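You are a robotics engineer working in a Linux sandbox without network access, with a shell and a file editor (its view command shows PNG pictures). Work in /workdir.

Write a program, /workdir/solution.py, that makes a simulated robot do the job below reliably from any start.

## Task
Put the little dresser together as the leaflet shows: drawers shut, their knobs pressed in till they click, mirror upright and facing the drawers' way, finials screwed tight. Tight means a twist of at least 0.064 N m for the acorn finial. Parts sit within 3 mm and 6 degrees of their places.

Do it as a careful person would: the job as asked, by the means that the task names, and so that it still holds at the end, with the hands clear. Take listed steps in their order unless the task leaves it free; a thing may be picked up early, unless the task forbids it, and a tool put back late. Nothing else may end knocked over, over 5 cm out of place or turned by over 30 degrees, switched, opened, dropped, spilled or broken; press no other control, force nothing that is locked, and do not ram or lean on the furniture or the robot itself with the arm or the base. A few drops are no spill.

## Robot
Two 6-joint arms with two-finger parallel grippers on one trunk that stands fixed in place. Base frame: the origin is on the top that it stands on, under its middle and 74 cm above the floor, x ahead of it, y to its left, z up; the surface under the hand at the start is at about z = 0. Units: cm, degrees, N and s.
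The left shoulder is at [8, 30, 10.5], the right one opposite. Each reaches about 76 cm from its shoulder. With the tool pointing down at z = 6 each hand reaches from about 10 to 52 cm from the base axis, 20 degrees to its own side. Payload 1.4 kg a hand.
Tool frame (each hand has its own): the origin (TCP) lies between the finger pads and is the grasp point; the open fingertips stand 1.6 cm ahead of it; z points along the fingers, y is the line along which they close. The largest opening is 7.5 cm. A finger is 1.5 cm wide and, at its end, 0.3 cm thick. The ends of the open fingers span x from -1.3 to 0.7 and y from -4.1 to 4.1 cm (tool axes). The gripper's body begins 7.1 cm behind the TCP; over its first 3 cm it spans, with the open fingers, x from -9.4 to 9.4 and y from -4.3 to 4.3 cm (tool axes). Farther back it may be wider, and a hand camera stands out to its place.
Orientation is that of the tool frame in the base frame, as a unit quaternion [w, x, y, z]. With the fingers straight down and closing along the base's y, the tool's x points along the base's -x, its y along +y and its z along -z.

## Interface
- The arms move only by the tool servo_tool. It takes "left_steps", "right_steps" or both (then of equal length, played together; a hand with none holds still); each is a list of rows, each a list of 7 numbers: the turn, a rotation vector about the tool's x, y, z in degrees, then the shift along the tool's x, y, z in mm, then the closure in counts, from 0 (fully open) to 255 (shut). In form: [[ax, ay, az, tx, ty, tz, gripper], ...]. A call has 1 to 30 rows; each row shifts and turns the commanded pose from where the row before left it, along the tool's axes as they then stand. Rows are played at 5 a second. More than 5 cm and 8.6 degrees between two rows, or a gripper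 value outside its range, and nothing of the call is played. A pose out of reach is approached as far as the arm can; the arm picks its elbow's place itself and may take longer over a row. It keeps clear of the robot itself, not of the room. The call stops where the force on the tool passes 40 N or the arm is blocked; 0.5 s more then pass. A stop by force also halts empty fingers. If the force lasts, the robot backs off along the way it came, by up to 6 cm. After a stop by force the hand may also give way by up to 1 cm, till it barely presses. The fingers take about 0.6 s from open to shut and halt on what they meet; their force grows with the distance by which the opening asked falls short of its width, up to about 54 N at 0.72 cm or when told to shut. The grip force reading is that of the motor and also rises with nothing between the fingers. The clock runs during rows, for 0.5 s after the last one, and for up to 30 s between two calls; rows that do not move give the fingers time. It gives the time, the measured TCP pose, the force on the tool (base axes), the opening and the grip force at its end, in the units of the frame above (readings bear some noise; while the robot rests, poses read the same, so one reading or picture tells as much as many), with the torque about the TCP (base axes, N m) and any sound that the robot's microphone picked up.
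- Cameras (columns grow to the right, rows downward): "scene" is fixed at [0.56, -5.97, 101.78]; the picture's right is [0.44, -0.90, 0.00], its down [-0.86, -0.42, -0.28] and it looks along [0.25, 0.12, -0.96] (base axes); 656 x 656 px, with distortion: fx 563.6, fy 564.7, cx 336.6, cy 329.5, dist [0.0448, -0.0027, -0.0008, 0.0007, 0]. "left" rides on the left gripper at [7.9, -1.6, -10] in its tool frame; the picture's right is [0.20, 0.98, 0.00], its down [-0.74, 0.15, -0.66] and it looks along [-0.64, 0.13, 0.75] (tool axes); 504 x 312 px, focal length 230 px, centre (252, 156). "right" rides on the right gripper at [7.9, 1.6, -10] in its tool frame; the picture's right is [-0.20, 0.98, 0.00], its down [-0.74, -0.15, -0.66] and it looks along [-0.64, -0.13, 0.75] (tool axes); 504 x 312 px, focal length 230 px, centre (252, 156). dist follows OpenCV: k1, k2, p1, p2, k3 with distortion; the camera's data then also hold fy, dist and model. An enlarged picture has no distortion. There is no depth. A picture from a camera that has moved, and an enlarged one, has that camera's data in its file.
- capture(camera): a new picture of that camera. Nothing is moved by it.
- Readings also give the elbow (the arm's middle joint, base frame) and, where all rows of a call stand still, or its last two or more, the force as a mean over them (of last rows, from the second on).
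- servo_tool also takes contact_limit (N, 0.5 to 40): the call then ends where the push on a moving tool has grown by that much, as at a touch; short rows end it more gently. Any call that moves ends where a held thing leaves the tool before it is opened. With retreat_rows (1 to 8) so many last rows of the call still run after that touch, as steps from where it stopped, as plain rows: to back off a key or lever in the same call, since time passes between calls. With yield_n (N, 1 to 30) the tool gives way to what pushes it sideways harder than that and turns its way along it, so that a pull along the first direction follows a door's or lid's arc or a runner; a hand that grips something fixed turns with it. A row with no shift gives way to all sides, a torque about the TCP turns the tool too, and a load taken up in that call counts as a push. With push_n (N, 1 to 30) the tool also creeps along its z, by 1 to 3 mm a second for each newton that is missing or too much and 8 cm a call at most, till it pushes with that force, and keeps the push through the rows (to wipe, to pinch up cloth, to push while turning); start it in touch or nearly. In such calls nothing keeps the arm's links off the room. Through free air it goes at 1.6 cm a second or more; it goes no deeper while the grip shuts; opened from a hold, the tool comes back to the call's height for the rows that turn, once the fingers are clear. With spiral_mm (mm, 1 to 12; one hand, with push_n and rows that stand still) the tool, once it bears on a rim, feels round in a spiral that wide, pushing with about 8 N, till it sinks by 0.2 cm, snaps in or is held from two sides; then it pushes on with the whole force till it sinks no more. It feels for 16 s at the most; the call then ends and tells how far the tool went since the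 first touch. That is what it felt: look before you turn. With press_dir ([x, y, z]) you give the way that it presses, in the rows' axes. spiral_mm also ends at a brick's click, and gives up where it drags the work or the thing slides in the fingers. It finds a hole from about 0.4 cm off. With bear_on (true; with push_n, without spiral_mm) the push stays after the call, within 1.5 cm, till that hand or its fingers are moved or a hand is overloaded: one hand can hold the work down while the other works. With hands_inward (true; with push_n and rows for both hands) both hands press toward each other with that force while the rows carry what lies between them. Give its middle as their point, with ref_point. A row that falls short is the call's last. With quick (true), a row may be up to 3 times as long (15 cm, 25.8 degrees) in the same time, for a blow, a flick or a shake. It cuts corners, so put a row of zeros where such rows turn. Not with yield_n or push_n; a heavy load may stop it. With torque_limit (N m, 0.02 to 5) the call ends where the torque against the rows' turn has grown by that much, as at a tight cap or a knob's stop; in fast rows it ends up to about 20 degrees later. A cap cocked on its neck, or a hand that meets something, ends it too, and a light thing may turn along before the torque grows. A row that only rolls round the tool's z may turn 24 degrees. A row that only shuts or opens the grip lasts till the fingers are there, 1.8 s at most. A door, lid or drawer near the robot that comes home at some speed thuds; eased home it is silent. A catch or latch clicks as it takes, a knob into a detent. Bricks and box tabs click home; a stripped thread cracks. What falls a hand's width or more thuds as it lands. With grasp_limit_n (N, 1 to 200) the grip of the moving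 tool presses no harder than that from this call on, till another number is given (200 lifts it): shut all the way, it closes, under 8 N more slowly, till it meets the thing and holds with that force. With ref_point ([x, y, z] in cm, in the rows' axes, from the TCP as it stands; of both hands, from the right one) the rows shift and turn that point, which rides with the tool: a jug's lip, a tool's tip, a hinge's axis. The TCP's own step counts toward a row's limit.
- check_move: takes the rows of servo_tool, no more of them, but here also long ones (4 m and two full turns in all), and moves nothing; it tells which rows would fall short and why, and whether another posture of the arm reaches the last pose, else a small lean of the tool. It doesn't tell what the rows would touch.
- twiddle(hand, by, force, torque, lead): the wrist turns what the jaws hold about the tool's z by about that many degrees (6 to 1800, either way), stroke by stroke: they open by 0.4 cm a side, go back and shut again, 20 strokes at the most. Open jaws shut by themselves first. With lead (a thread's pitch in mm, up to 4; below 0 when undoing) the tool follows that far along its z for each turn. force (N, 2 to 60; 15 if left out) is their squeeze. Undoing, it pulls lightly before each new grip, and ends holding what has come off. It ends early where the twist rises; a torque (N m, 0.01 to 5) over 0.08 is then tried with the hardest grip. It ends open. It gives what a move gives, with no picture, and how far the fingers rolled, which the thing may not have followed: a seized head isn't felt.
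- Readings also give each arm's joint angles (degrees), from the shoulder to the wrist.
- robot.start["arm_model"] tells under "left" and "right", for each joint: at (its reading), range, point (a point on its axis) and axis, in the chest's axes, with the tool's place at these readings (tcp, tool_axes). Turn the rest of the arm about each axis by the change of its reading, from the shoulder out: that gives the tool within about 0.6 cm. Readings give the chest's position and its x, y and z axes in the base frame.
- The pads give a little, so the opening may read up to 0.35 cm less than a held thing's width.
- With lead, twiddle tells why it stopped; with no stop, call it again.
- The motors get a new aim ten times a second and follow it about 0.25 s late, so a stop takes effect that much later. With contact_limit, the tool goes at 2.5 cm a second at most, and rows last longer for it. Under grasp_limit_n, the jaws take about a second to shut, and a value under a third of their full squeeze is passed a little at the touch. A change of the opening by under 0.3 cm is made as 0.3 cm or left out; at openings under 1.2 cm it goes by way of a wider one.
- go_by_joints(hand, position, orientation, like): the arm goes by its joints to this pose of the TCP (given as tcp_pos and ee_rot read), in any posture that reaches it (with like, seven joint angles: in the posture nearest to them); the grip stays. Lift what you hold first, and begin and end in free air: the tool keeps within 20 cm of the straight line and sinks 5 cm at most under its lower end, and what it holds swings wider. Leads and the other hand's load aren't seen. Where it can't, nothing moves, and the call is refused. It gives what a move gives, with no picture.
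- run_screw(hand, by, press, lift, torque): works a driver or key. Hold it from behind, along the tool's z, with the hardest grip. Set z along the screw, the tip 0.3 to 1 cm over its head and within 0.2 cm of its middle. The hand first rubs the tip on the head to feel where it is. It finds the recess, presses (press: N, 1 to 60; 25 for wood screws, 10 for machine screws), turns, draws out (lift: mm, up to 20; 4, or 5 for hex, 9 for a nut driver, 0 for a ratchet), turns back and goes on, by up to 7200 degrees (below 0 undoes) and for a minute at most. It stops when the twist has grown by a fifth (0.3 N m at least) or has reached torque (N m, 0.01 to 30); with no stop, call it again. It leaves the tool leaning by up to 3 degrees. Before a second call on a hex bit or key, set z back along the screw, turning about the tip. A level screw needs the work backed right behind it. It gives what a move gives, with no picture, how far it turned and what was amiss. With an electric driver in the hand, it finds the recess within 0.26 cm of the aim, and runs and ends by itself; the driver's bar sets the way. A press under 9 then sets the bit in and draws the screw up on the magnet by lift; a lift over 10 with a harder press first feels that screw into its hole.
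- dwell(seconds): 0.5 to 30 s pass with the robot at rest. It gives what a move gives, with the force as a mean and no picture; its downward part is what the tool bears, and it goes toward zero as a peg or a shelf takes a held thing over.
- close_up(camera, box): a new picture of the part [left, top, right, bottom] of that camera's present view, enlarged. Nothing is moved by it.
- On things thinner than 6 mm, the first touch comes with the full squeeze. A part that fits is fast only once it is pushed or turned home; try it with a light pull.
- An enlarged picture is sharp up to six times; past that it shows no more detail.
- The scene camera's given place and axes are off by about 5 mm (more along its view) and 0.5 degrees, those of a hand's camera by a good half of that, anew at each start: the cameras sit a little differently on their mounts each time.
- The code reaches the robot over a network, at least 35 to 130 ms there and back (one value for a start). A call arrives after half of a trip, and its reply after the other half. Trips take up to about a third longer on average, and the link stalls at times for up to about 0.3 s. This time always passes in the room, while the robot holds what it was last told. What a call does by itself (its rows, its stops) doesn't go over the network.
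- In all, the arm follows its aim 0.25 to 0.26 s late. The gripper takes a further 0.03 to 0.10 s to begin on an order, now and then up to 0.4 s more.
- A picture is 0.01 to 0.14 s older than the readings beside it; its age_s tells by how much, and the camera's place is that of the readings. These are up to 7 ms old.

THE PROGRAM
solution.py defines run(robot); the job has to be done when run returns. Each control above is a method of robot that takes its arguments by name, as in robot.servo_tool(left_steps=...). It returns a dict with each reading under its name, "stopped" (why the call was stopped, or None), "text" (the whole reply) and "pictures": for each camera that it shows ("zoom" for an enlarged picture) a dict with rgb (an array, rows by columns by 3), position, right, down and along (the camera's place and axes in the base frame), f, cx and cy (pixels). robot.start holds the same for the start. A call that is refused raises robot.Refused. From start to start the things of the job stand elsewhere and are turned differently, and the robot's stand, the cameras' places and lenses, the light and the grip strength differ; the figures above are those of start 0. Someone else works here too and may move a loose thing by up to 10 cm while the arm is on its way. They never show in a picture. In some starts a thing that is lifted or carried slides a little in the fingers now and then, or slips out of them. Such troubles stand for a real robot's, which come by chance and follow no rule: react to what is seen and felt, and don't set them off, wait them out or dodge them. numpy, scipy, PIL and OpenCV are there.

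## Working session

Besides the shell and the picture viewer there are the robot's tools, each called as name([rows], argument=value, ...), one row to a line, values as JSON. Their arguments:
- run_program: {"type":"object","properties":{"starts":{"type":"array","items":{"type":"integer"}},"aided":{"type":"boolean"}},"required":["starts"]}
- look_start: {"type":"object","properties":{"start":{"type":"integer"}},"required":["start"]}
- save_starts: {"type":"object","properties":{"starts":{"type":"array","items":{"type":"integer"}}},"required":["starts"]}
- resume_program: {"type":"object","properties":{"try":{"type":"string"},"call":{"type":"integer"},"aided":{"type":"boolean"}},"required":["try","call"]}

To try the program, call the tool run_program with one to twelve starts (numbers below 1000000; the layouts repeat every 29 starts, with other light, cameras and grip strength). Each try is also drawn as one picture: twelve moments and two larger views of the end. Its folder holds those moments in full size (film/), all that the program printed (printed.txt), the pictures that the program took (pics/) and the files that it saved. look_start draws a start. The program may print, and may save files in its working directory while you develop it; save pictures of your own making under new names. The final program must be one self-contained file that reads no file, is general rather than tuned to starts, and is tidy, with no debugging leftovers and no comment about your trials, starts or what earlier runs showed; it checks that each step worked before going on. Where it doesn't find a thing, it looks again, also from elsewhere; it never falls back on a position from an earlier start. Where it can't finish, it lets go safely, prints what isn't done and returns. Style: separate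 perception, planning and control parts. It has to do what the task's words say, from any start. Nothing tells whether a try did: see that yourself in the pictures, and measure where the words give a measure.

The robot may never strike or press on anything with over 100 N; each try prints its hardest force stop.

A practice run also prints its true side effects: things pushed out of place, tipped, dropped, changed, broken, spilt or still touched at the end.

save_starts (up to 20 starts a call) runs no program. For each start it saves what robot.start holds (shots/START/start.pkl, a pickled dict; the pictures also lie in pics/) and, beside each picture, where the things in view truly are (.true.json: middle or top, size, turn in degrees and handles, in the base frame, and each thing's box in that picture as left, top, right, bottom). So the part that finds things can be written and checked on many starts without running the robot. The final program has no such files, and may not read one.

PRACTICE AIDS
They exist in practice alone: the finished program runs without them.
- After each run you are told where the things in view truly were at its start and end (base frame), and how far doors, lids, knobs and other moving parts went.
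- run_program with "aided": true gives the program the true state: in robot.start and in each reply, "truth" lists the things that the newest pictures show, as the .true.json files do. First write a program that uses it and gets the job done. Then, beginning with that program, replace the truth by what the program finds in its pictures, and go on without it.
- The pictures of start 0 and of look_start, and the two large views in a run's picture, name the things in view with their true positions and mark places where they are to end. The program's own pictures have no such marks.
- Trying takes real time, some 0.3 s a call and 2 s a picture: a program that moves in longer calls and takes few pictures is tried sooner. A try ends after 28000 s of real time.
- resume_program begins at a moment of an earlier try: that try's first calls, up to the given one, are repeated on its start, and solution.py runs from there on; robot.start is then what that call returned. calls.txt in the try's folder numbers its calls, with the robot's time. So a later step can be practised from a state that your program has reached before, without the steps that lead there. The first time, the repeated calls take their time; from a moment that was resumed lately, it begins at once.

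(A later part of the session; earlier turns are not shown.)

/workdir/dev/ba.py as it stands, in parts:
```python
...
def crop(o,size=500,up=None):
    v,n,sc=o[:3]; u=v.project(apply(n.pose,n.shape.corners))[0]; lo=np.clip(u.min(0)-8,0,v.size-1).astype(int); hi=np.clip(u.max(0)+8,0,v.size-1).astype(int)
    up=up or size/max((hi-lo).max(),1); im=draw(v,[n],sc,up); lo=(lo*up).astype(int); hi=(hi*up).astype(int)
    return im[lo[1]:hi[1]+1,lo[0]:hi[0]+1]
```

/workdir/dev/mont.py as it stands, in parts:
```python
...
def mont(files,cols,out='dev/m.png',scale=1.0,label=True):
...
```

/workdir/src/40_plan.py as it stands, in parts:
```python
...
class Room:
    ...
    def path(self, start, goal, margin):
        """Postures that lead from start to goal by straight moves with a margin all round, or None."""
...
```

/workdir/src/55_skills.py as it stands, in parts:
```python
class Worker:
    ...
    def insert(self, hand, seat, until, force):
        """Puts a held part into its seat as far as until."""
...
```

```bash
cd /workdir; cat src/55_skills.py src/60_job.py dev/harness.py dev/build.py dev/mock.py dev/lib.py dev/ov.py dev/x2.py
```

```text
class Worker:
    """Moves that need both the eyes and the hands: going, looking, taking and putting in."""

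    def __init__(self, robot):
        self.link = Link(robot)
        self.bench = Bench(self.link)
        self.planner = Planner(self.bench)

    def travel(self, hand, goal, insist=True):
        """Goes round everything to a posture. If need be, the other arm makes way."""
        for margin, yielding in ((1.5, False), (1.5, True), (0.8, False)):
            if yielding and not (insist and not hand.other.load and self.rest(hand.other)):
                continue
            way = self.planner.room(hand).path(hand.posture, goal, margin)
            if way is not None:
                return hand.follow(way[1:], 0.8)
        raise Trouble(f'the {hand.side} arm found no free way')

    def rest(self, hand):
        """Draws an arm back over its own base. Tells whether it had to move."""
        if np.abs(hand.posture - REST).max() < 5:
            return False
        self.travel(hand, REST, insist=False)
        return True

    def make_way(self, hand, tools):
        """Sends the other arm to rest unless it is well clear of where a hand is to work."""
        joints = hand.kinematics.solve(np.array(tools))
        if bead_gaps(np.concatenate(hand.body.spheres(joints, hand.gap)[:3], 1), hand.other.bulk()).min() < 4:
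            self.rest(hand.other)

    def watch(self, hand, points, **wishes):
        """Takes a hand's camera to where it sees some points. Tells whether there is such a place."""
        goal = self.planner.vantage(hand, points, **wishes)
        if goal is not None and np.abs(goal - hand.posture).max() > 0.2:
            self.travel(hand, goal, insist=False)
        return goal is not None

    def look(self, hands, subjects, points=None, wide=True, doubt=1.0):
        """Measures some parts in new pictures. Tells whether all of them were seen."""
        views = [self.bench.view(hand) for hand in hands if wide]
        views += [view for view in (self.bench.close_view(hand, points) for hand in hands if points is not None) if view]
        for part in subjects:
            part.loosen(doubt)
        return bool(views) and len(self.bench.measure(views, subjects)) == len(subjects)

    def take(self, part, choice, force=30):
        """Closes a hand on a part, looking at it on the way in."""
        hand, grip = choice.hand, choice.grip
        part.place(choice.start)
        planned = part.pose
        self.make_way(hand, [planned @ grip.tool])
        hand.set_gap(grip.width + self.planner.SPARE)
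        back = self.planner.room(hand).way_out(hand.kinematics.solve(planned @ grip.tool), 1.6, 3.5)
        if back is None:
            raise Trouble(f'there is no way to the {part.name}')
        self.travel(hand, hand.kinematics.solve(pose(back) @ planned @ grip.tool))
        for first in (True, False):
            near = apply(part.pose, grip.point + 2.2 * np.array(list(itertools.product((-1, 1), repeat=3))))
            if not self.look([hand], [part], near if not first or part.kind.turned else None, first, 1.0 if first else 0.4):
                part.known = False
                raise Trouble(f'the {part.name} is not where it was')
            if first:
                hand.glide(pose(unit(back) * max(norm(back) - 1.6, 1.9)) @ part.pose @ grip.tool)
        hand.settle(part.pose @ grip.tool, tolerance=0.2, tries=2)
        hand.set_gap(0, force)
        if not -0.55 < hand.gap - grip.width < 0.3:
            self.let_go(hand, grip.width)
            raise Trouble(f'the fingers missed the {part.name}')
        held = inverse(hand.pose) @ part.pose
        axis, point = held[:3, :3] @ grip.axis, apply(held, grip.point)
        held = shift(y=-point[1]) @ turn_about(point, np.cross(axis, EY), angle_between(axis, EY)) @ held
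        part.ride(hand.node, hand.pose @ held, ((0.2, 0.08, 0.2), (1.5, 3.0, 1.5)), inverse(held))
        hand.load = part

    def let_go(self, hand, width=None):
        """Opens the fingers a little and draws them off whatever they held."""
        part, hand.load = hand.load, None
        if part and part.parent is hand.node:
            part.lay(self.bench.resting(part))
        hand.relax()
        hand.set_gap(min((width or hand.gap + 0.2) + self.planner.SPARE, OPEN))
        back = self.planner.room(hand).way_out(hand.posture, 1.6, 2.0)
        hand.glide(pose(3 * EZ if back is None else back) @ hand.pose, pace=0.4)

    def fetch(self, seat, hands, hover, until, liking=None):
        """Takes a part and carries it to its line, hover short of the seat, in a grip that lets it go in as far as until."""
        part = seat.part
        choice = self.planner.choose(part, [seat.pose(hover), seat.pose(until)], hands, liking=liking)
        if choice is None:
            raise Trouble(f'no grip suits the {part.name}')
        hand = choice.hand
        seat.local = seat.local @ inverse(seat.pose(until)) @ choice.end
        self.take(part, choice)
        hand.glide(shift(z=3.2) @ hand.pose, pace=0.3)
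        self.make_way(hand, [self.tool_for(seat, short) for short in (hover, until)])
        self.travel(hand, hand.kinematics.solve(self.tool_for(seat, hover)))
        return hand

    @staticmethod
    def tool_for(seat, short):
        return seat.pose(short) @ inverse(seat.part.local)

    def watch_entry(self, hand, seat, until, toward):
        """Brings the other hand's camera to where it sees the part enter, from another side."""
        ahead = np.concatenate(hand.body.spheres(hand.kinematics.solve(self.tool_for(seat, until))[None], hand.gap + 1.5)[:3], 1)
        self.watch(hand.other, seat.landmarks(), across=seat.entry - hand.camera.pose[:3, 3], toward=toward, spheres=ahead[0, ::2])

    def check(self, seat, first=False):
        """Measures a part against its seat with both hands' cameras."""
        subjects = [seat.part] + [node for node in seat.base.chain() if node is not self.bench.board]
        if not self.look(self.link.hands, subjects, seat.landmarks(1.2), first, 1.0 if first else 0.5):
            raise Trouble(f'the {seat.part.name} or its seat is not where it was')

    def line_up(self, hand, seat, short, tolerance=0.1):
        """Brings a held part onto its line."""
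        for _ in range(3):
            hand.settle(self.tool_for(seat, short), apply(seat.pose(short), seat.mouth), tolerance, 3)
            self.check(seat)
            if norm(seat.aside()) < 1.3 * tolerance and abs(seat.short() - short) < 0.25 and seat.slant() < 2:
                break

    def insert(self, hand, seat, until, force):
        """Puts a held part into its seat as far as until."""
        self.check(seat, first=True)
        for _ in range(4):
            self.line_up(hand, seat, seat.depth + 0.35)
            hand.glide(self.tool_for(seat, seat.depth - 0.25), pace=0.06, free=False)
            for index, sway in enumerate((0.15, 0.35, 0.6)):
                hand.press(self.tool_for(seat, seat.depth - 0.45), force * seat.way_in, seat.entry, sway, 14, min(index, 1))
                if seat.short() < seat.depth - 0.55:
                    break
            hand.relax()
            self.check(seat)
            if seat.short() < seat.depth - 0.45:
                break
        else:
            raise Trouble(f'the {seat.part.name} would not go in')
        hand.glide(self.tool_for(seat, until), pace=0.15, free=False)


# ======================================================================================================
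# The job
# ======================================================================================================

class Job(Worker):
    def survey(self):
        bench = self.bench
        views = bench.find_board()
        if not bench.find(bench.chest, views, bench.board.middle, 14):
            raise Trouble('the chest was not found')
        for finial in bench.finials:
            bench.find(finial, views, apply(bench.board.pose, (25, -5, 0)), 24)

    def set_chest(self):
        chest = self.bench.chest
        for _ in range(6):
            route = self.planner.chest_route()
            if not route:
                return
            choice = self.planner.drag(route)
            if choice is None:
                raise Trouble('the chest cannot be reached')
            hand = choice.hand
            self.take(chest, choice, 45)
            self.make_way(hand, [frame @ choice.grip.tool for frame in choice.end[::4]])
            hand.glide(*[frame @ inverse(chest.local) for frame in choice.end], pace=0.5, free=False)
            self.let_go(hand)
            self.look([hand], [chest], doubt=2)

    def drawer_seat(self, index):
        return Seat(self.bench.drawers[index], self.bench.chest, shift((5.31, -5.31)[index], -5.5, 3.95), EY, (0, 9.63, 0), 9.63,
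                    ((0.08, 0.5, 0.05), (0.5, 0.3, 1.0)))

    def put_drawer(self, index):
        seat = self.drawer_seat(index)
        hand = self.fetch(seat, [self.link.left], seat.depth + 1.8, 3.0)
        self.watch_entry(hand, seat, 3.0, seat.way_in - 0.5 * EZ)
        self.insert(hand, seat, 3.0, 1.2)
        seat.part.ride(seat.base, seat.pose(seat.short()), seat.play)
        self.let_go(hand)
        self.shut_drawer(hand, seat)

    def shut_drawer(self, hand, seat):
        self.look(self.link.hands, [seat.part, seat.base])
        hand.set_gap(0)
        def pushing(short):
            return seat.pose(short) @ shift(0, -1, 0.8) @ tool_at((0, 0, 0), 90, 50) @ shift(0.7, 0, -1.65)
        self.make_way(hand, [pushing(0), pushing(4)])
        self.travel(hand, hand.kinematics.solve(pushing(seat.short() + 1.6)))
        hand.glide(pushing(-0.4), pace=0.12, free=False)
        seat.part.place(seat.pose())
        hand.glide(pushing(2.5))
        self.look(self.link.hands, [seat.part, seat.base])

    def steps(self):
        return [('survey', self.survey), ('chest', self.set_chest), ('drawer0', lambda: self.put_drawer(0)),
                ('drawer1', lambda: self.put_drawer(1))]


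# ---------------------------------------------------------------- development harness
import pickle, io, base64, time, traceback, zlib
np.set_printoptions(precision=2, suppress=True, linewidth=200)
KINDS = {k.name: k for k in (BOARD, CHEST, DRAWER, KNOB, RAIL, POST, MIRROR, FINIAL)}
DEV = dict(calls=0, pics=0, t=0.0, n=0, log=open('log.txt', 'w') if 'OFFLINE' not in globals() else None, cpu=time.process_time())
CLASSES = {c.__name__: c for c in list(globals().values()) if isinstance(c, type) and c.__module__ == Job.__module__}

def log(*a, show=False):
    s = '[%d %.0fs] ' % (DEV['calls'], DEV['t']) + ' '.join(str(x) for x in a)
    if DEV['log']: DEV['log'].write(s + '\n'); DEV['log'].flush()
    if show or DEV.get('verbose'): print(s)

def dumps(obj, job):
    ids = {id(job.link.robot): ('robot',), id(job.bench.start): ('start',)}
    for n, k in KINDS.items(): ids[id(k)] = ('kind', n); ids[id(k.shape)] = ('shape', n)
    for n, c in CLASSES.items(): ids[id(c)] = ('class', n)
    for h in job.link.hands: ids[id(h.node.shape)] = ('fingers', h.gap)
    class P(pickle.Pickler):
        def persistent_id(self, o): return ids.get(id(o))
    f = io.BytesIO(); P(f).dump(obj); return f.getvalue()

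def loads(data, robot, start):
    class U(pickle.Unpickler):
        def persistent_load(self, p):
            return {'robot': lambda: robot, 'start': lambda: start, 'kind': lambda: KINDS[p[1]], 'shape': lambda: KINDS[p[1]].shape,
                    'class': lambda: CLASSES[p[1]], 'fingers': lambda: finger_shape(p[1])}[p[0]]()
    return U(io.BytesIO(data)).load()

View.__getstate__ = lambda self: {k: v for k, v in self.__dict__.items() if k not in ('rgb', 'looks')}
def around(cls, name):
    def deco(f):
        old = getattr(cls, name); setattr(cls, name, lambda self, *a, **k: f(old, self, *a, **k))
    return deco

@around(View, '__init__')
def _(old, self, picture, *a, **k):
    old(self, picture, *a, **k); self.meta = {k: v for k, v in picture.items() if k != 'rgb'}

@around(Link, 'call')
def _(old, self, name, **k):
    r = old(self, name, **k); DEV['calls'] += 1; DEV['t'] = r.get('t', DEV['t']); DEV['reply'] = r
    if name in ('capture', 'close_up'):
        DEV['pics'] += 1; key = k['camera'] if name == 'capture' else 'zoom'
        r['pictures'][key]['file'] = '%03d_%s' % (DEV['calls'], key)
        cv2.imwrite('p%s.png' % r['pictures'][key]['file'], np.ascontiguousarray(r['pictures'][key]['rgb'][..., ::-1]), [cv2.IMWRITE_PNG_COMPRESSION, 1])
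    else:
        extra = [l for l in str(r.get('text', '')).split('\n') if not l.startswith(('left_', 'right_', 't:', 'chest '))]
        extra = [l for l in extra if l.strip() and 'joints allow a turn' not in l]
        if extra or r.get('stopped'): log('REPLY', extra, r.get('stopped'), [a for a in r if not a.startswith(('left', 'right', 'chest')) and a not in ('t', 'text', 'stopped', 'pictures')])
    if r.get('truth'): DEV['truth'] = r['truth']
    return r

@around(Bench, 'measure')
def _(old, self, views, subjects=()):
    job = DEV['job']
    if DEV['log'] and DEV.get('dump', True):
        DEV['n'] += 1; open('m%04d.pkl' % DEV['calls'], 'wb').write(dumps((job, views, list(subjects)), job))
    before = [n.pose for n in list(subjects) + [h.node for h in self.link.hands]]; t = time.process_time()
    r = old(self, views, subjects); fit = self.last_fit
    log('  measure', len(views), ' '.join('%s ev %.2f/%d mv %.2f/%.1f' % (p.name, *fit.evidence(p), *distance(b, p.pose)) + ('' if p in r else ' ABSENT') for p, b in zip(subjects, before)),
        'hands', ' '.join('%.2f/%.1f' % distance(b, h.pose) for b, h in zip(before[-2:], self.link.hands)), 'cpu %.1f' % (time.process_time() - t))
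    return r

@around(Hand, 'rows')
def _(old, self, postures):
    slack = self.kinematics.slack(np.atleast_2d(postures))
    if slack.min() < 2.5: log('  near limit', self.side, np.atleast_2d(postures)[slack.argmin()].round(1))
    return old(self, postures)

@around(Hand, 'glide')
def _(old, self, *tools, **k):
    q = self.posture; old(self, *tools, **k); goal = self.kinematics.solve(tools[-1])
    log('  glide', self.side, 'want', goal - q, 'left', goal - self.posture, 'err', tools[-1][:3, 3] - self.pose[:3, 3])

@around(Hand, 'press')
def _(old, self, tool, force, point, *a, **k):
    local = apply(inverse(self.pose), point); old(self, tool, force, point, *a, **k)
    log('  press', self.side, force.round(1), a, 'moved', apply(self.pose, local) - point, 'turned', np.degrees(rotvec(self.pose @ inverse(tool))).round(1))

@around(Hand, 'set_gap')
def _(old, self, gap, force=None):
    old(self, gap, force); log('  gap', self.side, gap, force, '->', self.gap, DEV['reply'].get(self.side + '_grasp_force'))

@around(Worker, 'travel')
def _(old, self, hand, goal, *a, **k):
    t = time.process_time(); old(self, hand, goal, *a, **k)
    log(' travel', hand.side, 'to', hand.pose[:3, 3], 'q', goal.round(0), 'left', goal - hand.posture, 'cpu %.1f' % (time.process_time() - t))

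@around(Worker, 'take')
def _(old, self, part, choice, *a, **k):
    tool = choice.start @ choice.grip.tool
    log('take', part.name, choice.hand.side, 'z', tool[:3, 2], 'x', tool[:3, 0], 'depth', apply(inverse(choice.grip.tool), choice.grip.point)[2].round(2), 'score %.2f' % choice.score)
    return old(self, part, choice, *a, **k)

@around(Worker, 'check')
def _(old, self, seat, *a, **k):
    try: return old(self, seat, *a, **k)
    finally: log(' check', seat.part.name, 'in %.2f' % (seat.depth - seat.short()), 'aside', seat.base.pose[:3, :3].T @ seat.aside(), 'turn', np.degrees(difference(seat.pose(), seat.part.pose)[3:]).round(1))

def run(robot):
    if globals().get('RESUME'):
        job, first, DEV['t'], start = loads(zlib.decompress(base64.b64decode(RESUME)), robot, None)
        job.bench.start = {k: dict(v, rgb=np.zeros(v['shape'], np.uint8)) for k, v in start.items()}
        DEV['calls'] = RESUME_CALL
    else:
        job, first = Job(robot), 0
    DEV['job'] = job
    start = {k: dict({a: b for a, b in v.items() if a != 'rgb'}, shape=v['rgb'].shape) for k, v in job.bench.start.items()}
    for k, v in job.bench.start.items(): v['file'] = '000_' + k
    wall = time.time()
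    for index, (name, step) in list(enumerate(job.steps()))[first:]:
        if DEV['log']: open('state_%s_%d.pkl' % (name, DEV['calls']), 'wb').write(dumps((job, index, DEV['t'], start), job))
        log('==', name)
        try: job.attempt(name, step) if hasattr(job, 'attempt') else step()
        except Exception as e:
            log('FAILED', name, repr(e), show=True); log(traceback.format_exc(), show=not isinstance(e, Trouble)); break
        if name == globals().get('LAST'):
            if DEV['log']: open('state_end_%d.pkl' % DEV['calls'], 'wb').write(dumps((job, index + 1, DEV['t'], start), job))
            break
    log('end pics', DEV['pics'], 'cpu %.0f' % (time.process_time() - DEV['cpu']), 'wall %.0f' % (time.time() - wall), show=True)
import sys,glob,base64,zlib,re
# usage: build.py final | [last=STEP] [resume=runs/X/state_name_call.pkl] [extra.py ...]
t=''.join(open(f).read() for f in sorted(glob.glob('/workdir/src/*.py')))
if 'final' not in sys.argv:
    t+=open('/workdir/dev/harness.py').read()
    for a in sys.argv[1:]:
        if a.startswith('last='): t+='\nLAST=%r\n'%a[5:]
        elif a.startswith('resume='):
            f=glob.glob(a[7:]+'*')[0]; c=int(re.findall(r'(\d+)\.pkl',f)[0]); print(f,'call',c)
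            t+='\nRESUME=%r\nRESUME_CALL=%d\n'%(base64.b64encode(zlib.compress(open(f,'rb').read())).decode(),c)
        else: t+='\n'+open(a).read()
open('/workdir/solution.py','w').write(t.rstrip('\n')+'\n'); compile(t,'solution.py','exec')
from lib import *
# belief is truth: checks planning only
class Mock:
    def __init__(s,st): s.start=pickle.load(open(f'/workdir/shots/{st}/start.pkl','rb')); s.t=0
    def servo_tool(s,**k):
        r={'stopped':None}; job=DEV['job']; n=0
        for h in job.link.hands:
            rows=k.get(h.side+'_steps')
            if rows:
                n=len(rows); assert n<=30
                for row in rows:
                    assert norm(row[:3])<=8.6 and norm(row[3:6])<=50,row
                    s.cmd[h]=displaced(s.cmd[h],np.r_[np.array(row[3:6])/10,np.radians(row[:3])])
                q=h.kinematics.solve(s.cmd[h]); a=np.zeros(7); a[JOINTS]=q*h.kinematics.signs+SQUARE
                r[h.side+'_joint angles']=a; g=7.5*(1-rows[-1][6]/255)
                r[h.side+'_finger_gap']=max(g,s.width.get(h,0)-0.1)
                if g>s.width.get(h,0)+0.3 and h.gap<g-0.3: s.width[h]=0
        s.t+=n*0.2+0.6; r['t']=s.t; return r
Leads.lead=lambda self,w: 0*self.values[:,1]*w
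Worker.look=lambda self,hands,subjects,*a,**k: DEV.__setitem__('pics',DEV['pics']+len(hands)) or True
_take=Worker.take
def take(self,part,choice,*a,**k):
    R=self.link.robot; sg=Hand.set_gap
    def set_gap(h,gap,force=None):
        if gap==0: R.width[h]=choice.grip.width
        sg(h,gap,force)
    Hand.set_gap=set_gap
    try: return _take(self,part,choice,*a,**k)
    finally: Hand.set_gap=sg
Worker.take=take
def survey(self):
    B=self.bench; T=things(DEV['st']); R=self.link.robot
    R.cmd={h:h.command.copy() for h in self.link.hands}; R.width={}
    B.board.lay(truepose([t for t in T if 'board' in t['name']][0])); B.chest.lay(truepose([t for t in T if 'chest' in t['name']][0]))
    for part,(_,home,cm,dg) in zip(B.kit,KIT): part.ride(B.board,B.board.pose@home,(cm,dg))
    for f,t in zip(B.finials,[t for t in T if 'finial' in t['name']]): f.lay(truepose(t)); f.lay(B.resting(f))
Job.survey=survey
if __name__=='__main__':
    DEV['verbose']='-v' in sys.argv
    for a in sys.argv[1:]:
        if a.endswith('.py'): exec(open(a).read())
    for st in [int(a) for a in sys.argv[1:] if a.isdigit()] or range(20):
        DEV.update(st=st,calls=0,pics=0,t=0,cpu=time.process_time()); print(st,end=' '); run(Mock(st))
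import sys,pickle,json,time,os,glob
sys.path.insert(0,'/workdir/dev')
for _f in sorted(glob.glob('/workdir/src/*.py')): exec(compile(open(_f).read(),_f,'exec'))
OFFLINE=True
exec(compile(open('/workdir/dev/harness.py').read(),'/workdir/dev/harness.py','exec'))
from mont import mont
np.set_printoptions(precision=2,suppress=True,linewidth=200)
def campose(p):
    R=Rotation.from_matrix(np.c_[p['right'],p['down'],p['along']]).as_matrix(); return pose(p['position'],R)
def draw(view,nodes,scene,up=1,im=None):
    im=cv2.resize(view.rgb,None,fx=up,fy=up,interpolation=cv2.INTER_CUBIC) if im is None else im
    for n in nodes:
        o=Outline(view,n,scene,spacing=6/up,most=3000)
        if len(o.points)==0: continue
        for u in o.in_picture()[0]:
            x,y=np.round((u+0.5)*up-0.5).astype(int); im[y,x]=(255,255,0) if im[y,x].mean()<150 else (255,0,0)
    return im
MAKE={'little teal chest':'chest','little drawer':'drawer','scalloped rail':'rail','mirror post':'post','arched mirror':'mirror','brass drawer knob':'knob','acorn finial':'finial','dresser project board':'board'}
def truepose(t):
    k=MAKE[t['name']]; c=np.array(t['centre'],float); F=flat(*c,t['yaw'])
    if k=='board': return F@shift(z=-1.4)
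    if k=='chest': return F@shift(z=-4.3)
    if k=='drawer': return F@turn(EX,-1.8)@shift(y=-4.3)
    if k=='rail': return F@shift(z=-1.75)
    if k=='post': return F@shift(-0.5,0,-7.75)
    if k=='mirror': return F@shift(z=-7.2)
    if k=='knob': return F@turn(EX,-90)@shift(z=0.7)
    if k=='finial': return F@turn(EX,t['tilt'])@shift(z=-1.7)
def things(start):
    out=[]
    for c in ('scene','left','right'):
        for t in json.load(open(f'/workdir/shots/{start}/pics/000_{c}.true.json'))['things']:
            if t['name'] in MAKE and not any(t['centre']==o['centre'] and t['name']==o['name'] for o in out): out.append(t)
    return out
def why(room,q):
    arm,gr,fi,tools=room.body.spheres(np.atleast_2d(q),room.gap)
    for nm,s in (('arm',arm[:,3:]),('gripper',gr),('fingers',fi)):
        g=[round(float(box_gaps(s,[o])[0]),1) for o in room.obstacles]; print(nm,g,'other',bead_gaps(s,room.others).round(1),'self',bead_gaps(s,arm[:,:9]).round(1))
from PIL import Image
def load_measure(run,call):
    run=run if '/' in run else '/workdir/runs/'+run
    job,views,subjects=loads(open(f'{run}/m{call:04d}.pkl','rb').read(),None,None); DEV['job']=job
    for v in views:
        m=dict(v.meta); m['rgb']=np.array(Image.open(f"{run}/pics/{m['file']}.png" if m['file'].startswith('000') else f"{run}/p{m['file']}.png").convert('RGB')); size=v.size
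        View.__init__(v,m,v.camera,v.screens); v.meta=m
    return job,views,subjects
from lib import *
# ov.py RUN CALL[,CALL..] [up] [cols] [raw]
DEV['verbose']=True
ims=[]; up=float(sys.argv[3]) if len(sys.argv)>3 else 1
for c in sys.argv[2].split(','):
    job,views,subs=load_measure(sys.argv[1],int(c)); B=job.bench
    B.measure(views,subs)
    for v in views:
        im=cv2.resize(v.rgb,None,fx=up,fy=up,interpolation=cv2.INTER_CUBIC)
        if 'raw' not in sys.argv: im=draw(v,B.known(),B.scene(),up,im)
        cv2.putText(im,v.meta['file'],(3,12),0,0.45,(0,255,255)); ims.append(im)
mont(ims,int(sys.argv[4]) if len(sys.argv)>4 else 2,'/workdir/dev/m.png')
def inspect(self):
    B=self.bench; L,R=self.link.hands
    def shoot(hand,part,point,toward,size=2.0):
        pts=apply(part.pose,np.array(point)+size*np.array(list(itertools.product((-1,1),repeat=3))))
        try:
            if not self.watch(hand,pts*0.2+0.8*pts.mean(0),toward=np.array(toward,float)): return log('no vantage',point)
        except Trouble as t: return log('trouble',t)
        self.look([hand],[part]); self.look([hand],[part],pts,False,0.3)
    self.rest(R)
    C=B.chest
    for point,toward in (((-10,-5.9,4),(1,-0.4,-0.4)),((-10,-5.9,4),(1,0.2,-1)),((0,-5.9,4),(1,-0.6,-0.3)),((-8.8,2.4,8.9),(0.3,-0.3,-1)),((-8.8,2.4,8.9),(1,-0.3,-0.5)),((-11.7,0,4),(0.2,-1,-0.5))):
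        shoot(L,C,point,toward)
    shoot(L,B.drawers[1],(0,-1.3,0),(1,-0.3,-0.6)); shoot(L,B.drawers[0],(4,9.6,2.2),(0.1,0,-1)); shoot(L,B.knobs[0],(0,0,0),(0.2,-1,-1),1.2); shoot(L,B.knobs[0],(0,0,0),(0,0,-1),1.2)
    self.rest(L)
    for point,toward in (((10,-5.9,4),(1,0.4,-0.4)),((0,-5.9,4),(1,0.5,-0.5)),((8.8,2.4,8.9),(0.3,0.3,-1)),((5,2.4,7.9),(0.1,1,-1))):
        shoot(R,C,point,toward)
    self.rest(R)
_steps=Job.steps
Job.steps=lambda self: _steps(self)[:2]+[('inspect',lambda: inspect(self))]+_steps(self)[2:]
```

View /workdir/start0/pics/000_scene.png

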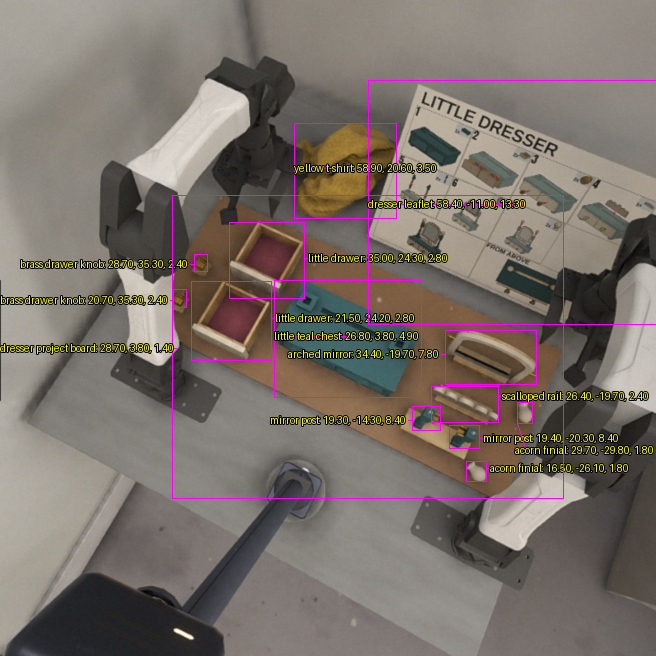

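```bash
cd /workdir; ls runs/013_start0 | head -120 | tr '\n' ' '; echo; ls runs/014_start0 | tr '\n' ' '; echo; cat dev/ba.py; ls runs/012_start0 | grep -v png | tr '\n' ' '
```

```text
calls.txt film film.png log.txt m0000.pkl m0003.pkl m0005.pkl m0012.pkl m0015.pkl m0016.pkl m0018.pkl m0019.pkl m0020.pkl m0021.pkl m0023.pkl m0024.pkl m0026.pkl m0027.pkl m0029.pkl m0030.pkl m0032.pkl m0033.pkl m0035.pkl m0036.pkl m0038.pkl m0039.pkl m0041.pkl m0042.pkl m0045.pkl m0046.pkl m0048.pkl m0049.pkl m0051.pkl m0052.pkl m0054.pkl m0055.pkl m0059.pkl m0061.pkl m0070.pkl m0075.pkl m0079.pkl m0084.pkl m0090.pkl m0097.pkl m0101.pkl m0103.pkl p003_left.png p005_zoom.png p012_left.png p015_left.png p016_zoom.png p018_left.png p019_zoom.png p020_left.png p021_zoom.png p023_left.png p024_zoom.png p026_left.png p027_zoom.png p029_left.png p030_zoom.png p032_left.png p033_zoom.png p035_left.png p036_zoom.png p038_left.png p039_zoom.png p041_left.png p042_zoom.png p045_right.png p046_zoom.png p048_right.png p049_zoom.png p051_right.png p052_zoom.png p054_right.png p055_zoom.png p059_left.png p061_zoom.png p067_left.png p068_right.png p069_zoom.png p070_zoom.png p074_zoom.png p075_zoom.png p078_zoom.png p079_zoom.png p083_zoom.png p084_zoom.png p089_left.png p090_right.png p096_left.png p097_right.png p101_left.png p103_zoom.png pics printed.txt solution.py state_chest_0.pkl state_drawer0_56.pkl state_drawer1_97.pkl state_inspect_12.pkl state_survey_0.pkl 
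calls.txt film film.png log.txt m0059.pkl m0061.pkl m0070.pkl m0075.pkl m0080.pkl m0084.pkl m0089.pkl m0094.pkl m0099.pkl m0104.pkl m0111.pkl m0116.pkl m0119.pkl m0126.pkl m0130.pkl m0135.pkl m0142.pkl m0148.pkl m0155.pkl p059_left.png p061_zoom.png p067_left.png p068_right.png p069_zoom.png p070_zoom.png p074_zoom.png p075_zoom.png p079_zoom.png p080_zoom.png p083_zoom.png p084_zoom.png p088_zoom.png p089_zoom.png p093_zoom.png p094_zoom.png p098_zoom.png p099_zoom.png p103_zoom.png p104_zoom.png p110_zoom.png p111_zoom.png p115_zoom.png p116_zoom.png p118_zoom.png p119_zoom.png p125_zoom.png p126_zoom.png p129_zoom.png p130_zoom.png p134_zoom.png p135_zoom.png p141_zoom.png p142_zoom.png p147_left.png p148_right.png p154_left.png p155_right.png pics printed.txt solution.py state_drawer0_56.pkl state_end_155.pkl 
from lib import *
def ba(kind,obs,keys,sig=0.15,reaches=(10,8,6,5,4,3,3),build=None,verbose=True):
    """obs: list of (view,node,scene,free nodes)"""
    build=build or globals()[kind]
    d0=np.array([D[k] for k in keys]); pri=[[f.local.copy() for f in o[3]] for o in obs]
    for reach in reaches:
        sh=Shape(build(D)); dE=[]
        for k in keys:
            D[k]+=1e-3; dE.append((Shape(build(D)).edges[:,:2]-sh.edges[:,:2])/1e-3); D[k]-=1e-3
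        dE=np.array(dE)
        H=np.eye(len(keys))/sig**2; g=-(np.array([D[k] for k in keys])-d0)/sig**2
        for (v,n,scene,free,*_),pr in zip(obs,pri):
            for m in scene:
                if m.name==n.name: m.shape=sh
            fit([(v,n)],scene,free,reaches=(reach,),commit=False,priors=pr)
            o=Outline(v,n,scene,spacing=2.5,most=1500)
            if len(o.points)<5: continue
            o.search(reach); gaps,w=o.misfit(reach*0.5); J=o.jacobian(free)
            Jn=o.jacobian([n])[:,:3] if n not in v.camera.chain() else None
            dP=dE[:,o.edge,0]*(1-o.share)[None,:,None]+dE[:,o.edge,1]*o.share[None,:,None]
            Jd=np.einsum('knc,nc->nk',dP,Jn)
            P=np.zeros((6*len(free),)*2)
            for i,f in enumerate(free): P[6*i:6*i+6,6*i:6*i+6]=np.linalg.inv(f.cov+1e-10*np.eye(6))
            w=w/4
            A=(J.T*w)@J+P; B=(J.T*w)@Jd; a=(J.T*w)@gaps-P@np.concatenate([difference(p,f.local) for p,f in zip(pr,free)])
            H+=(Jd.T*w)@Jd-B.T@np.linalg.solve(A,B); g+=(Jd.T*w)@gaps-B.T@np.linalg.solve(A,a)
        st=np.linalg.solve(H,g)
        for k,s in zip(keys,st): D[k]=float(D[k]+s)
    sd=np.sqrt(np.diag(np.linalg.inv(H)))
    if verbose: print(kind,' '.join(f'{k}={D[k]:.3f}({s:.3f})' for k,s in zip(keys,sd)))
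    sh=Shape(build(D))
    for (v,n,scene,free,*_),pr in zip(obs,pri):
        for m in scene:
            if m.name==n.name: m.shape=sh
    print([round(float(fit([(v,n)],scene,free,reaches=(3,),commit=False,priors=pr).get(n,(0,0))[0]),2) for (v,n,scene,free,*_),pr in zip(obs,pri)])
def saveD(): json.dump(D,open('/workdir/dev/D.json','w'))
def scene_of(start):
    T=json.load(open(f'/workdir/shots/{start}/pics/000_scene.true.json'))['things']
    sh={k:Shape(globals()[k](D)) for k in MAKE.values()}
    ns=[Node(MAKE[t['name']],truepose(t),sh[MAKE[t['name']]]) for t in T if t['name'] in MAKE]
    t=[t for t in T if 'board' in t['name']][0]
    return ns+[Node('board',flat(*t['centre'][:2],0,t['yaw']),Shape(board(D)))]
def loadpic(path):
    p=json.load(open(path[:-4]+'.json')); p['rgb']=cv2.imread(path)[...,::-1]; return p
def scene_obs(start,pics,kind,which=0):
    """camera rotation first from all parts in all pics"""
    sc=scene_of(start); cam=Node('cam',campose(pics[0])); cam.doubt(0.5,0.6)
    vs=[View(p,cam) for p in pics]
    fit([(v,n) for v in vs for n in sc if n.name in('chest','drawer')],sc,[cam],reaches=(50,30,15,8,4))
    return sc,cam

def zoom_obs(kinds,sets=((0,'007_start0'),(17,'007_start17'),(19,'007_start19')),margin=60,deg=2):
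    obs={k:[] for k in kinds}
    for st,files in sets:
        L=pickle.load(open(f'runs/{files}/log.pkl','rb')); pics=[l['pic'] for l in L]
        sc,cam=scene_obs(st,pics[:3],None)
        for p in pics:
            for i,n in enumerate(sc):
                if n.name in obs:
                    c=Node('c',cam.pose); v=View(p,c); u=v.project(apply(n.pose,n.shape.middle))[0]
                    if n.name=='board' or v.inside(u,margin):
                        s2=[Node(m.name,m.pose,m.shape) for m in sc]; s2[i].doubt(0.15,deg); c.doubt((0.01,0.01,0.5),0.01)
                        obs[n.name].append((v,s2[i],s2,[c,s2[i]],st))
    return obs
def crop(o,size=500,up=None):
    v,n,sc=o[:3]; u=v.project(apply(n.pose,n.shape.corners))[0]; lo=np.clip(u.min(0)-8,0,v.size-1).astype(int); hi=np.clip(u.max(0)+8,0,v.size-1).astype(int)
    up=up or size/max((hi-lo).max(),1); im=draw(v,[n],sc,up); lo=(lo*up).astype(int); hi=(hi*up).astype(int)
    return im[lo[1]:hi[1]+1,lo[0]:hi[0]+1]
calls.txt film log.txt m0000.pkl m0003.pkl m0005.pkl m0013.pkl m0016.pkl m0018.pkl m0028.pkl m0034.pkl m0040.pkl m0046.pkl m0052.pkl m0055.pkl m0061.pkl m0067.pkl m0073.pkl m0079.pkl m0082.pkl m0088.pkl m0094.pkl m0100.pkl m0106.pkl m0109.pkl m0115.pkl m0121.pkl m0127.pkl m0133.pkl m0136.pkl pics printed.txt solution.py state_chest_0.pkl state_drawer0_13.pkl state_survey_0.pkl 
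```

```bash
cd /workdir/runs/013_start0; python3 ../../dev/mont.py 3 1 p016_zoom.png p019_zoom.png p021_zoom.png p024_zoom.png p027_zoom.png p030_zoom.png p033_zoom.png p036_zoom.png p039_zoom.png p046_zoom.png p049_zoom.png p052_zoom.png; cat ../../dev/mont.py; python3 -c "
from PIL import Image; print(Image.open('p016_zoom.png').size)"
```

```text
import sys
from PIL import Image, ImageDraw
def mont(files,cols,out='dev/m.png',scale=1.0,label=True):
    ims=[Image.open(f).convert('RGB') if isinstance(f,str) else Image.fromarray(f) for f in files]
    ims=[i.resize((int(i.width*scale),int(i.height*scale)),Image.LANCZOS) if scale!=1 else i for i in ims]
    w=max(i.width for i in ims); h=max(i.height for i in ims)
    W=Image.new('RGB',(w*cols,h*((len(ims)+cols-1)//cols)))
    for k,i in enumerate(ims):
        if label and isinstance(files[k],str): ImageDraw.Draw(i).text((2,2),files[k].split('/')[-1][:-4],fill=(255,255,0))
        W.paste(i,((k%cols)*w,(k//cols)*h))
    W.save(out)
if __name__=='__main__':
    mont(sys.argv[3:],int(sys.argv[1]),scale=float(sys.argv[2]))
(504, 312)Traceback (most recent call last):
  File "/workdir/runs/013_start0/../../dev/mont.py", line 13, in <module>
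    mont(sys.argv[3:],int(sys.argv[1]),scale=float(sys.argv[2]))
    ~~~~^^^^^^^^^^^^^^^^^^^^^^^^^^^^^^^^^^^^^^^^^^^^^^^^^^^^^^^^
  File "/workdir/runs/013_start0/../../dev/mont.py", line 11, in mont
    W.save(out)
    ~~~~~~^^^^^
    fp = builtins.open(filename, "w+b")
FileNotFoundError: [Errno 2] No such file or directory: 'dev/m.png'
```

View /workdir/dev/m.png

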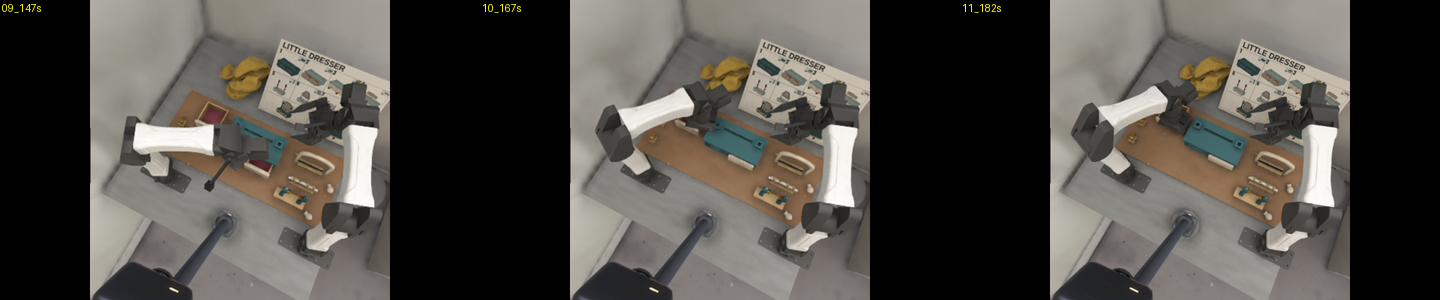

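```bash
cd /workdir; sed -i "s#out='dev/m.png'#out='/workdir/dev/m.png'#" dev/mont.py; cd runs/013_start0;  python3 ../../dev/mont.py 3 1 p016_zoom.png p019_zoom.png p021_zoom.png p024_zoom.png p027_zoom.png p030_zoom.png p033_zoom.png p036_zoom.png p039_zoom.png p046_zoom.png p049_zoom.png p052_zoom.png
```

```text
(no output)
```

View /workdir/dev/m.png

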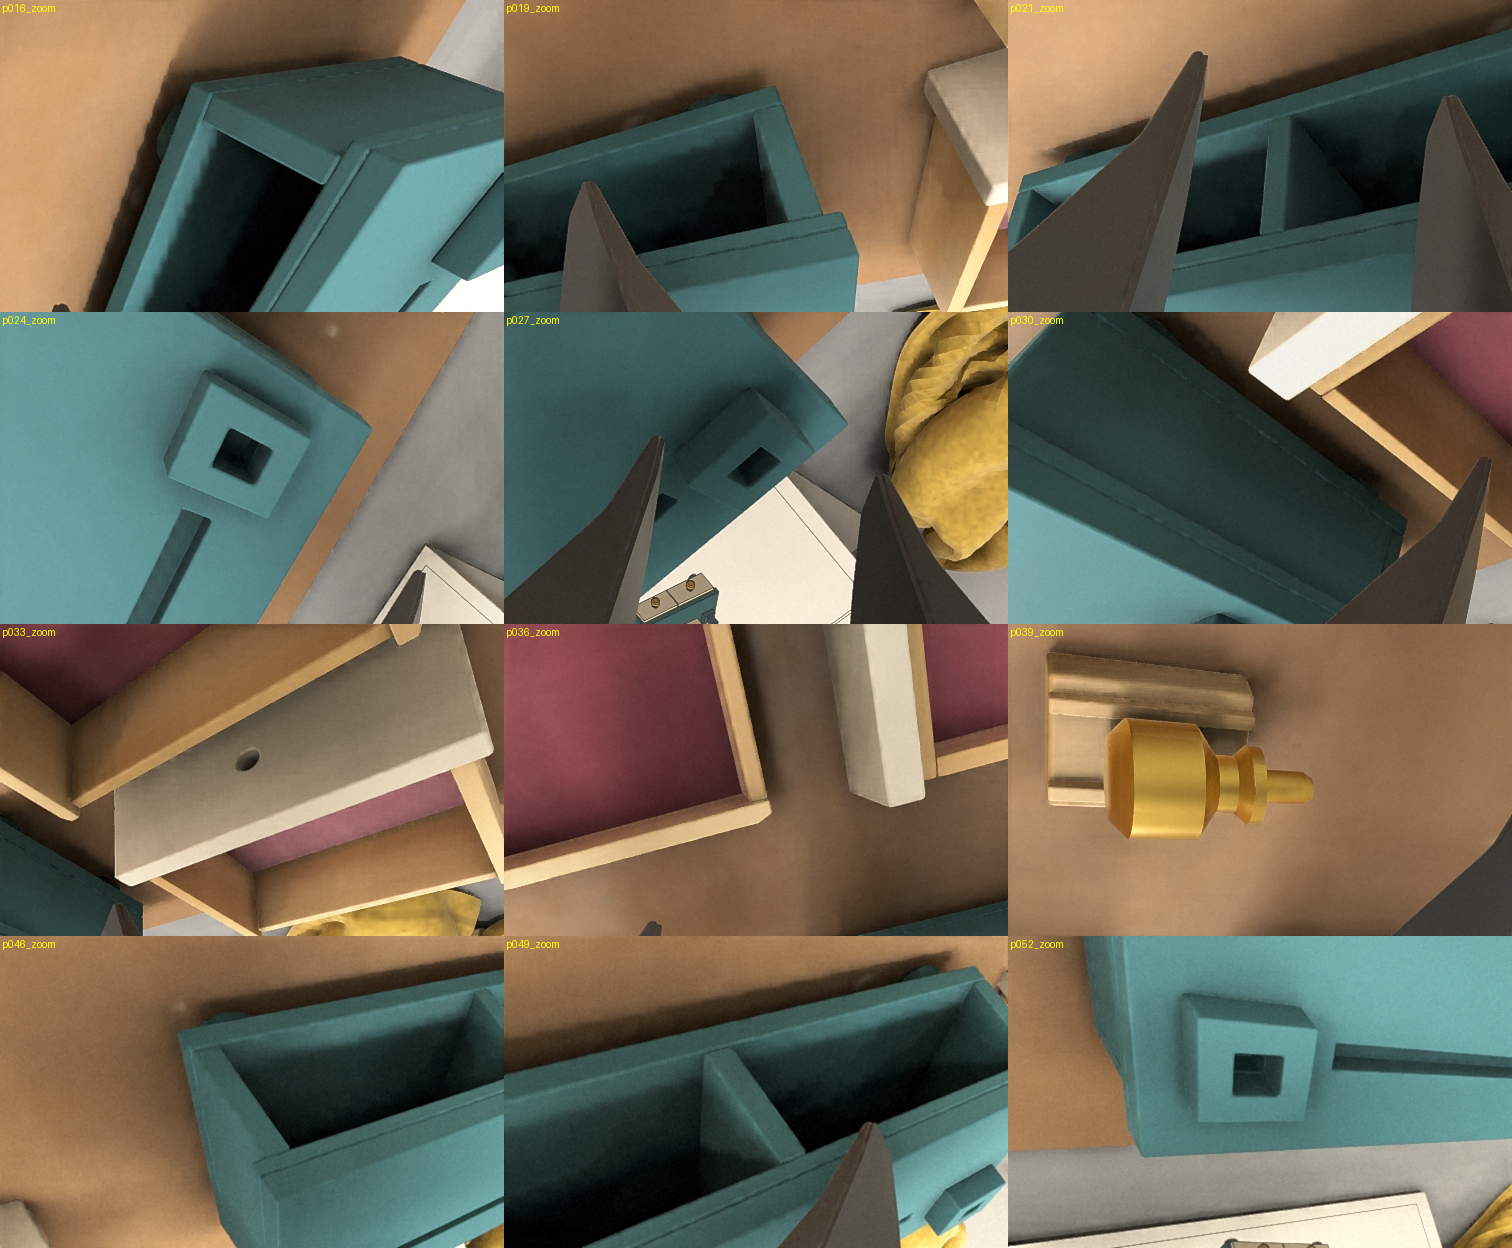

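```bash
cd /workdir/runs/013_start0; python3 - <<'E'
import sys; sys.path.insert(0,'/workdir/dev')
from mont import mont
from PIL import Image
import numpy as np
def c(f,b,s=3,g=1.8):
    a=np.array(Image.open(f).convert('RGB').crop(b).resize(((b[2]-b[0])*s,(b[3]-b[1])*s),Image.BICUBIC)).astype(float)/255
    return (a**(1/g)*255).astype(np.uint8)
mont([c('p016_zoom.png',(260,90,480,290)),c('p019_zoom.png',(200,80,420,280)),c('p046_zoom.png',(160,80,380,280)),c('p036_zoom.png',(200,100,420,300),g=1)],2)
E
```

```text
(no output)
```

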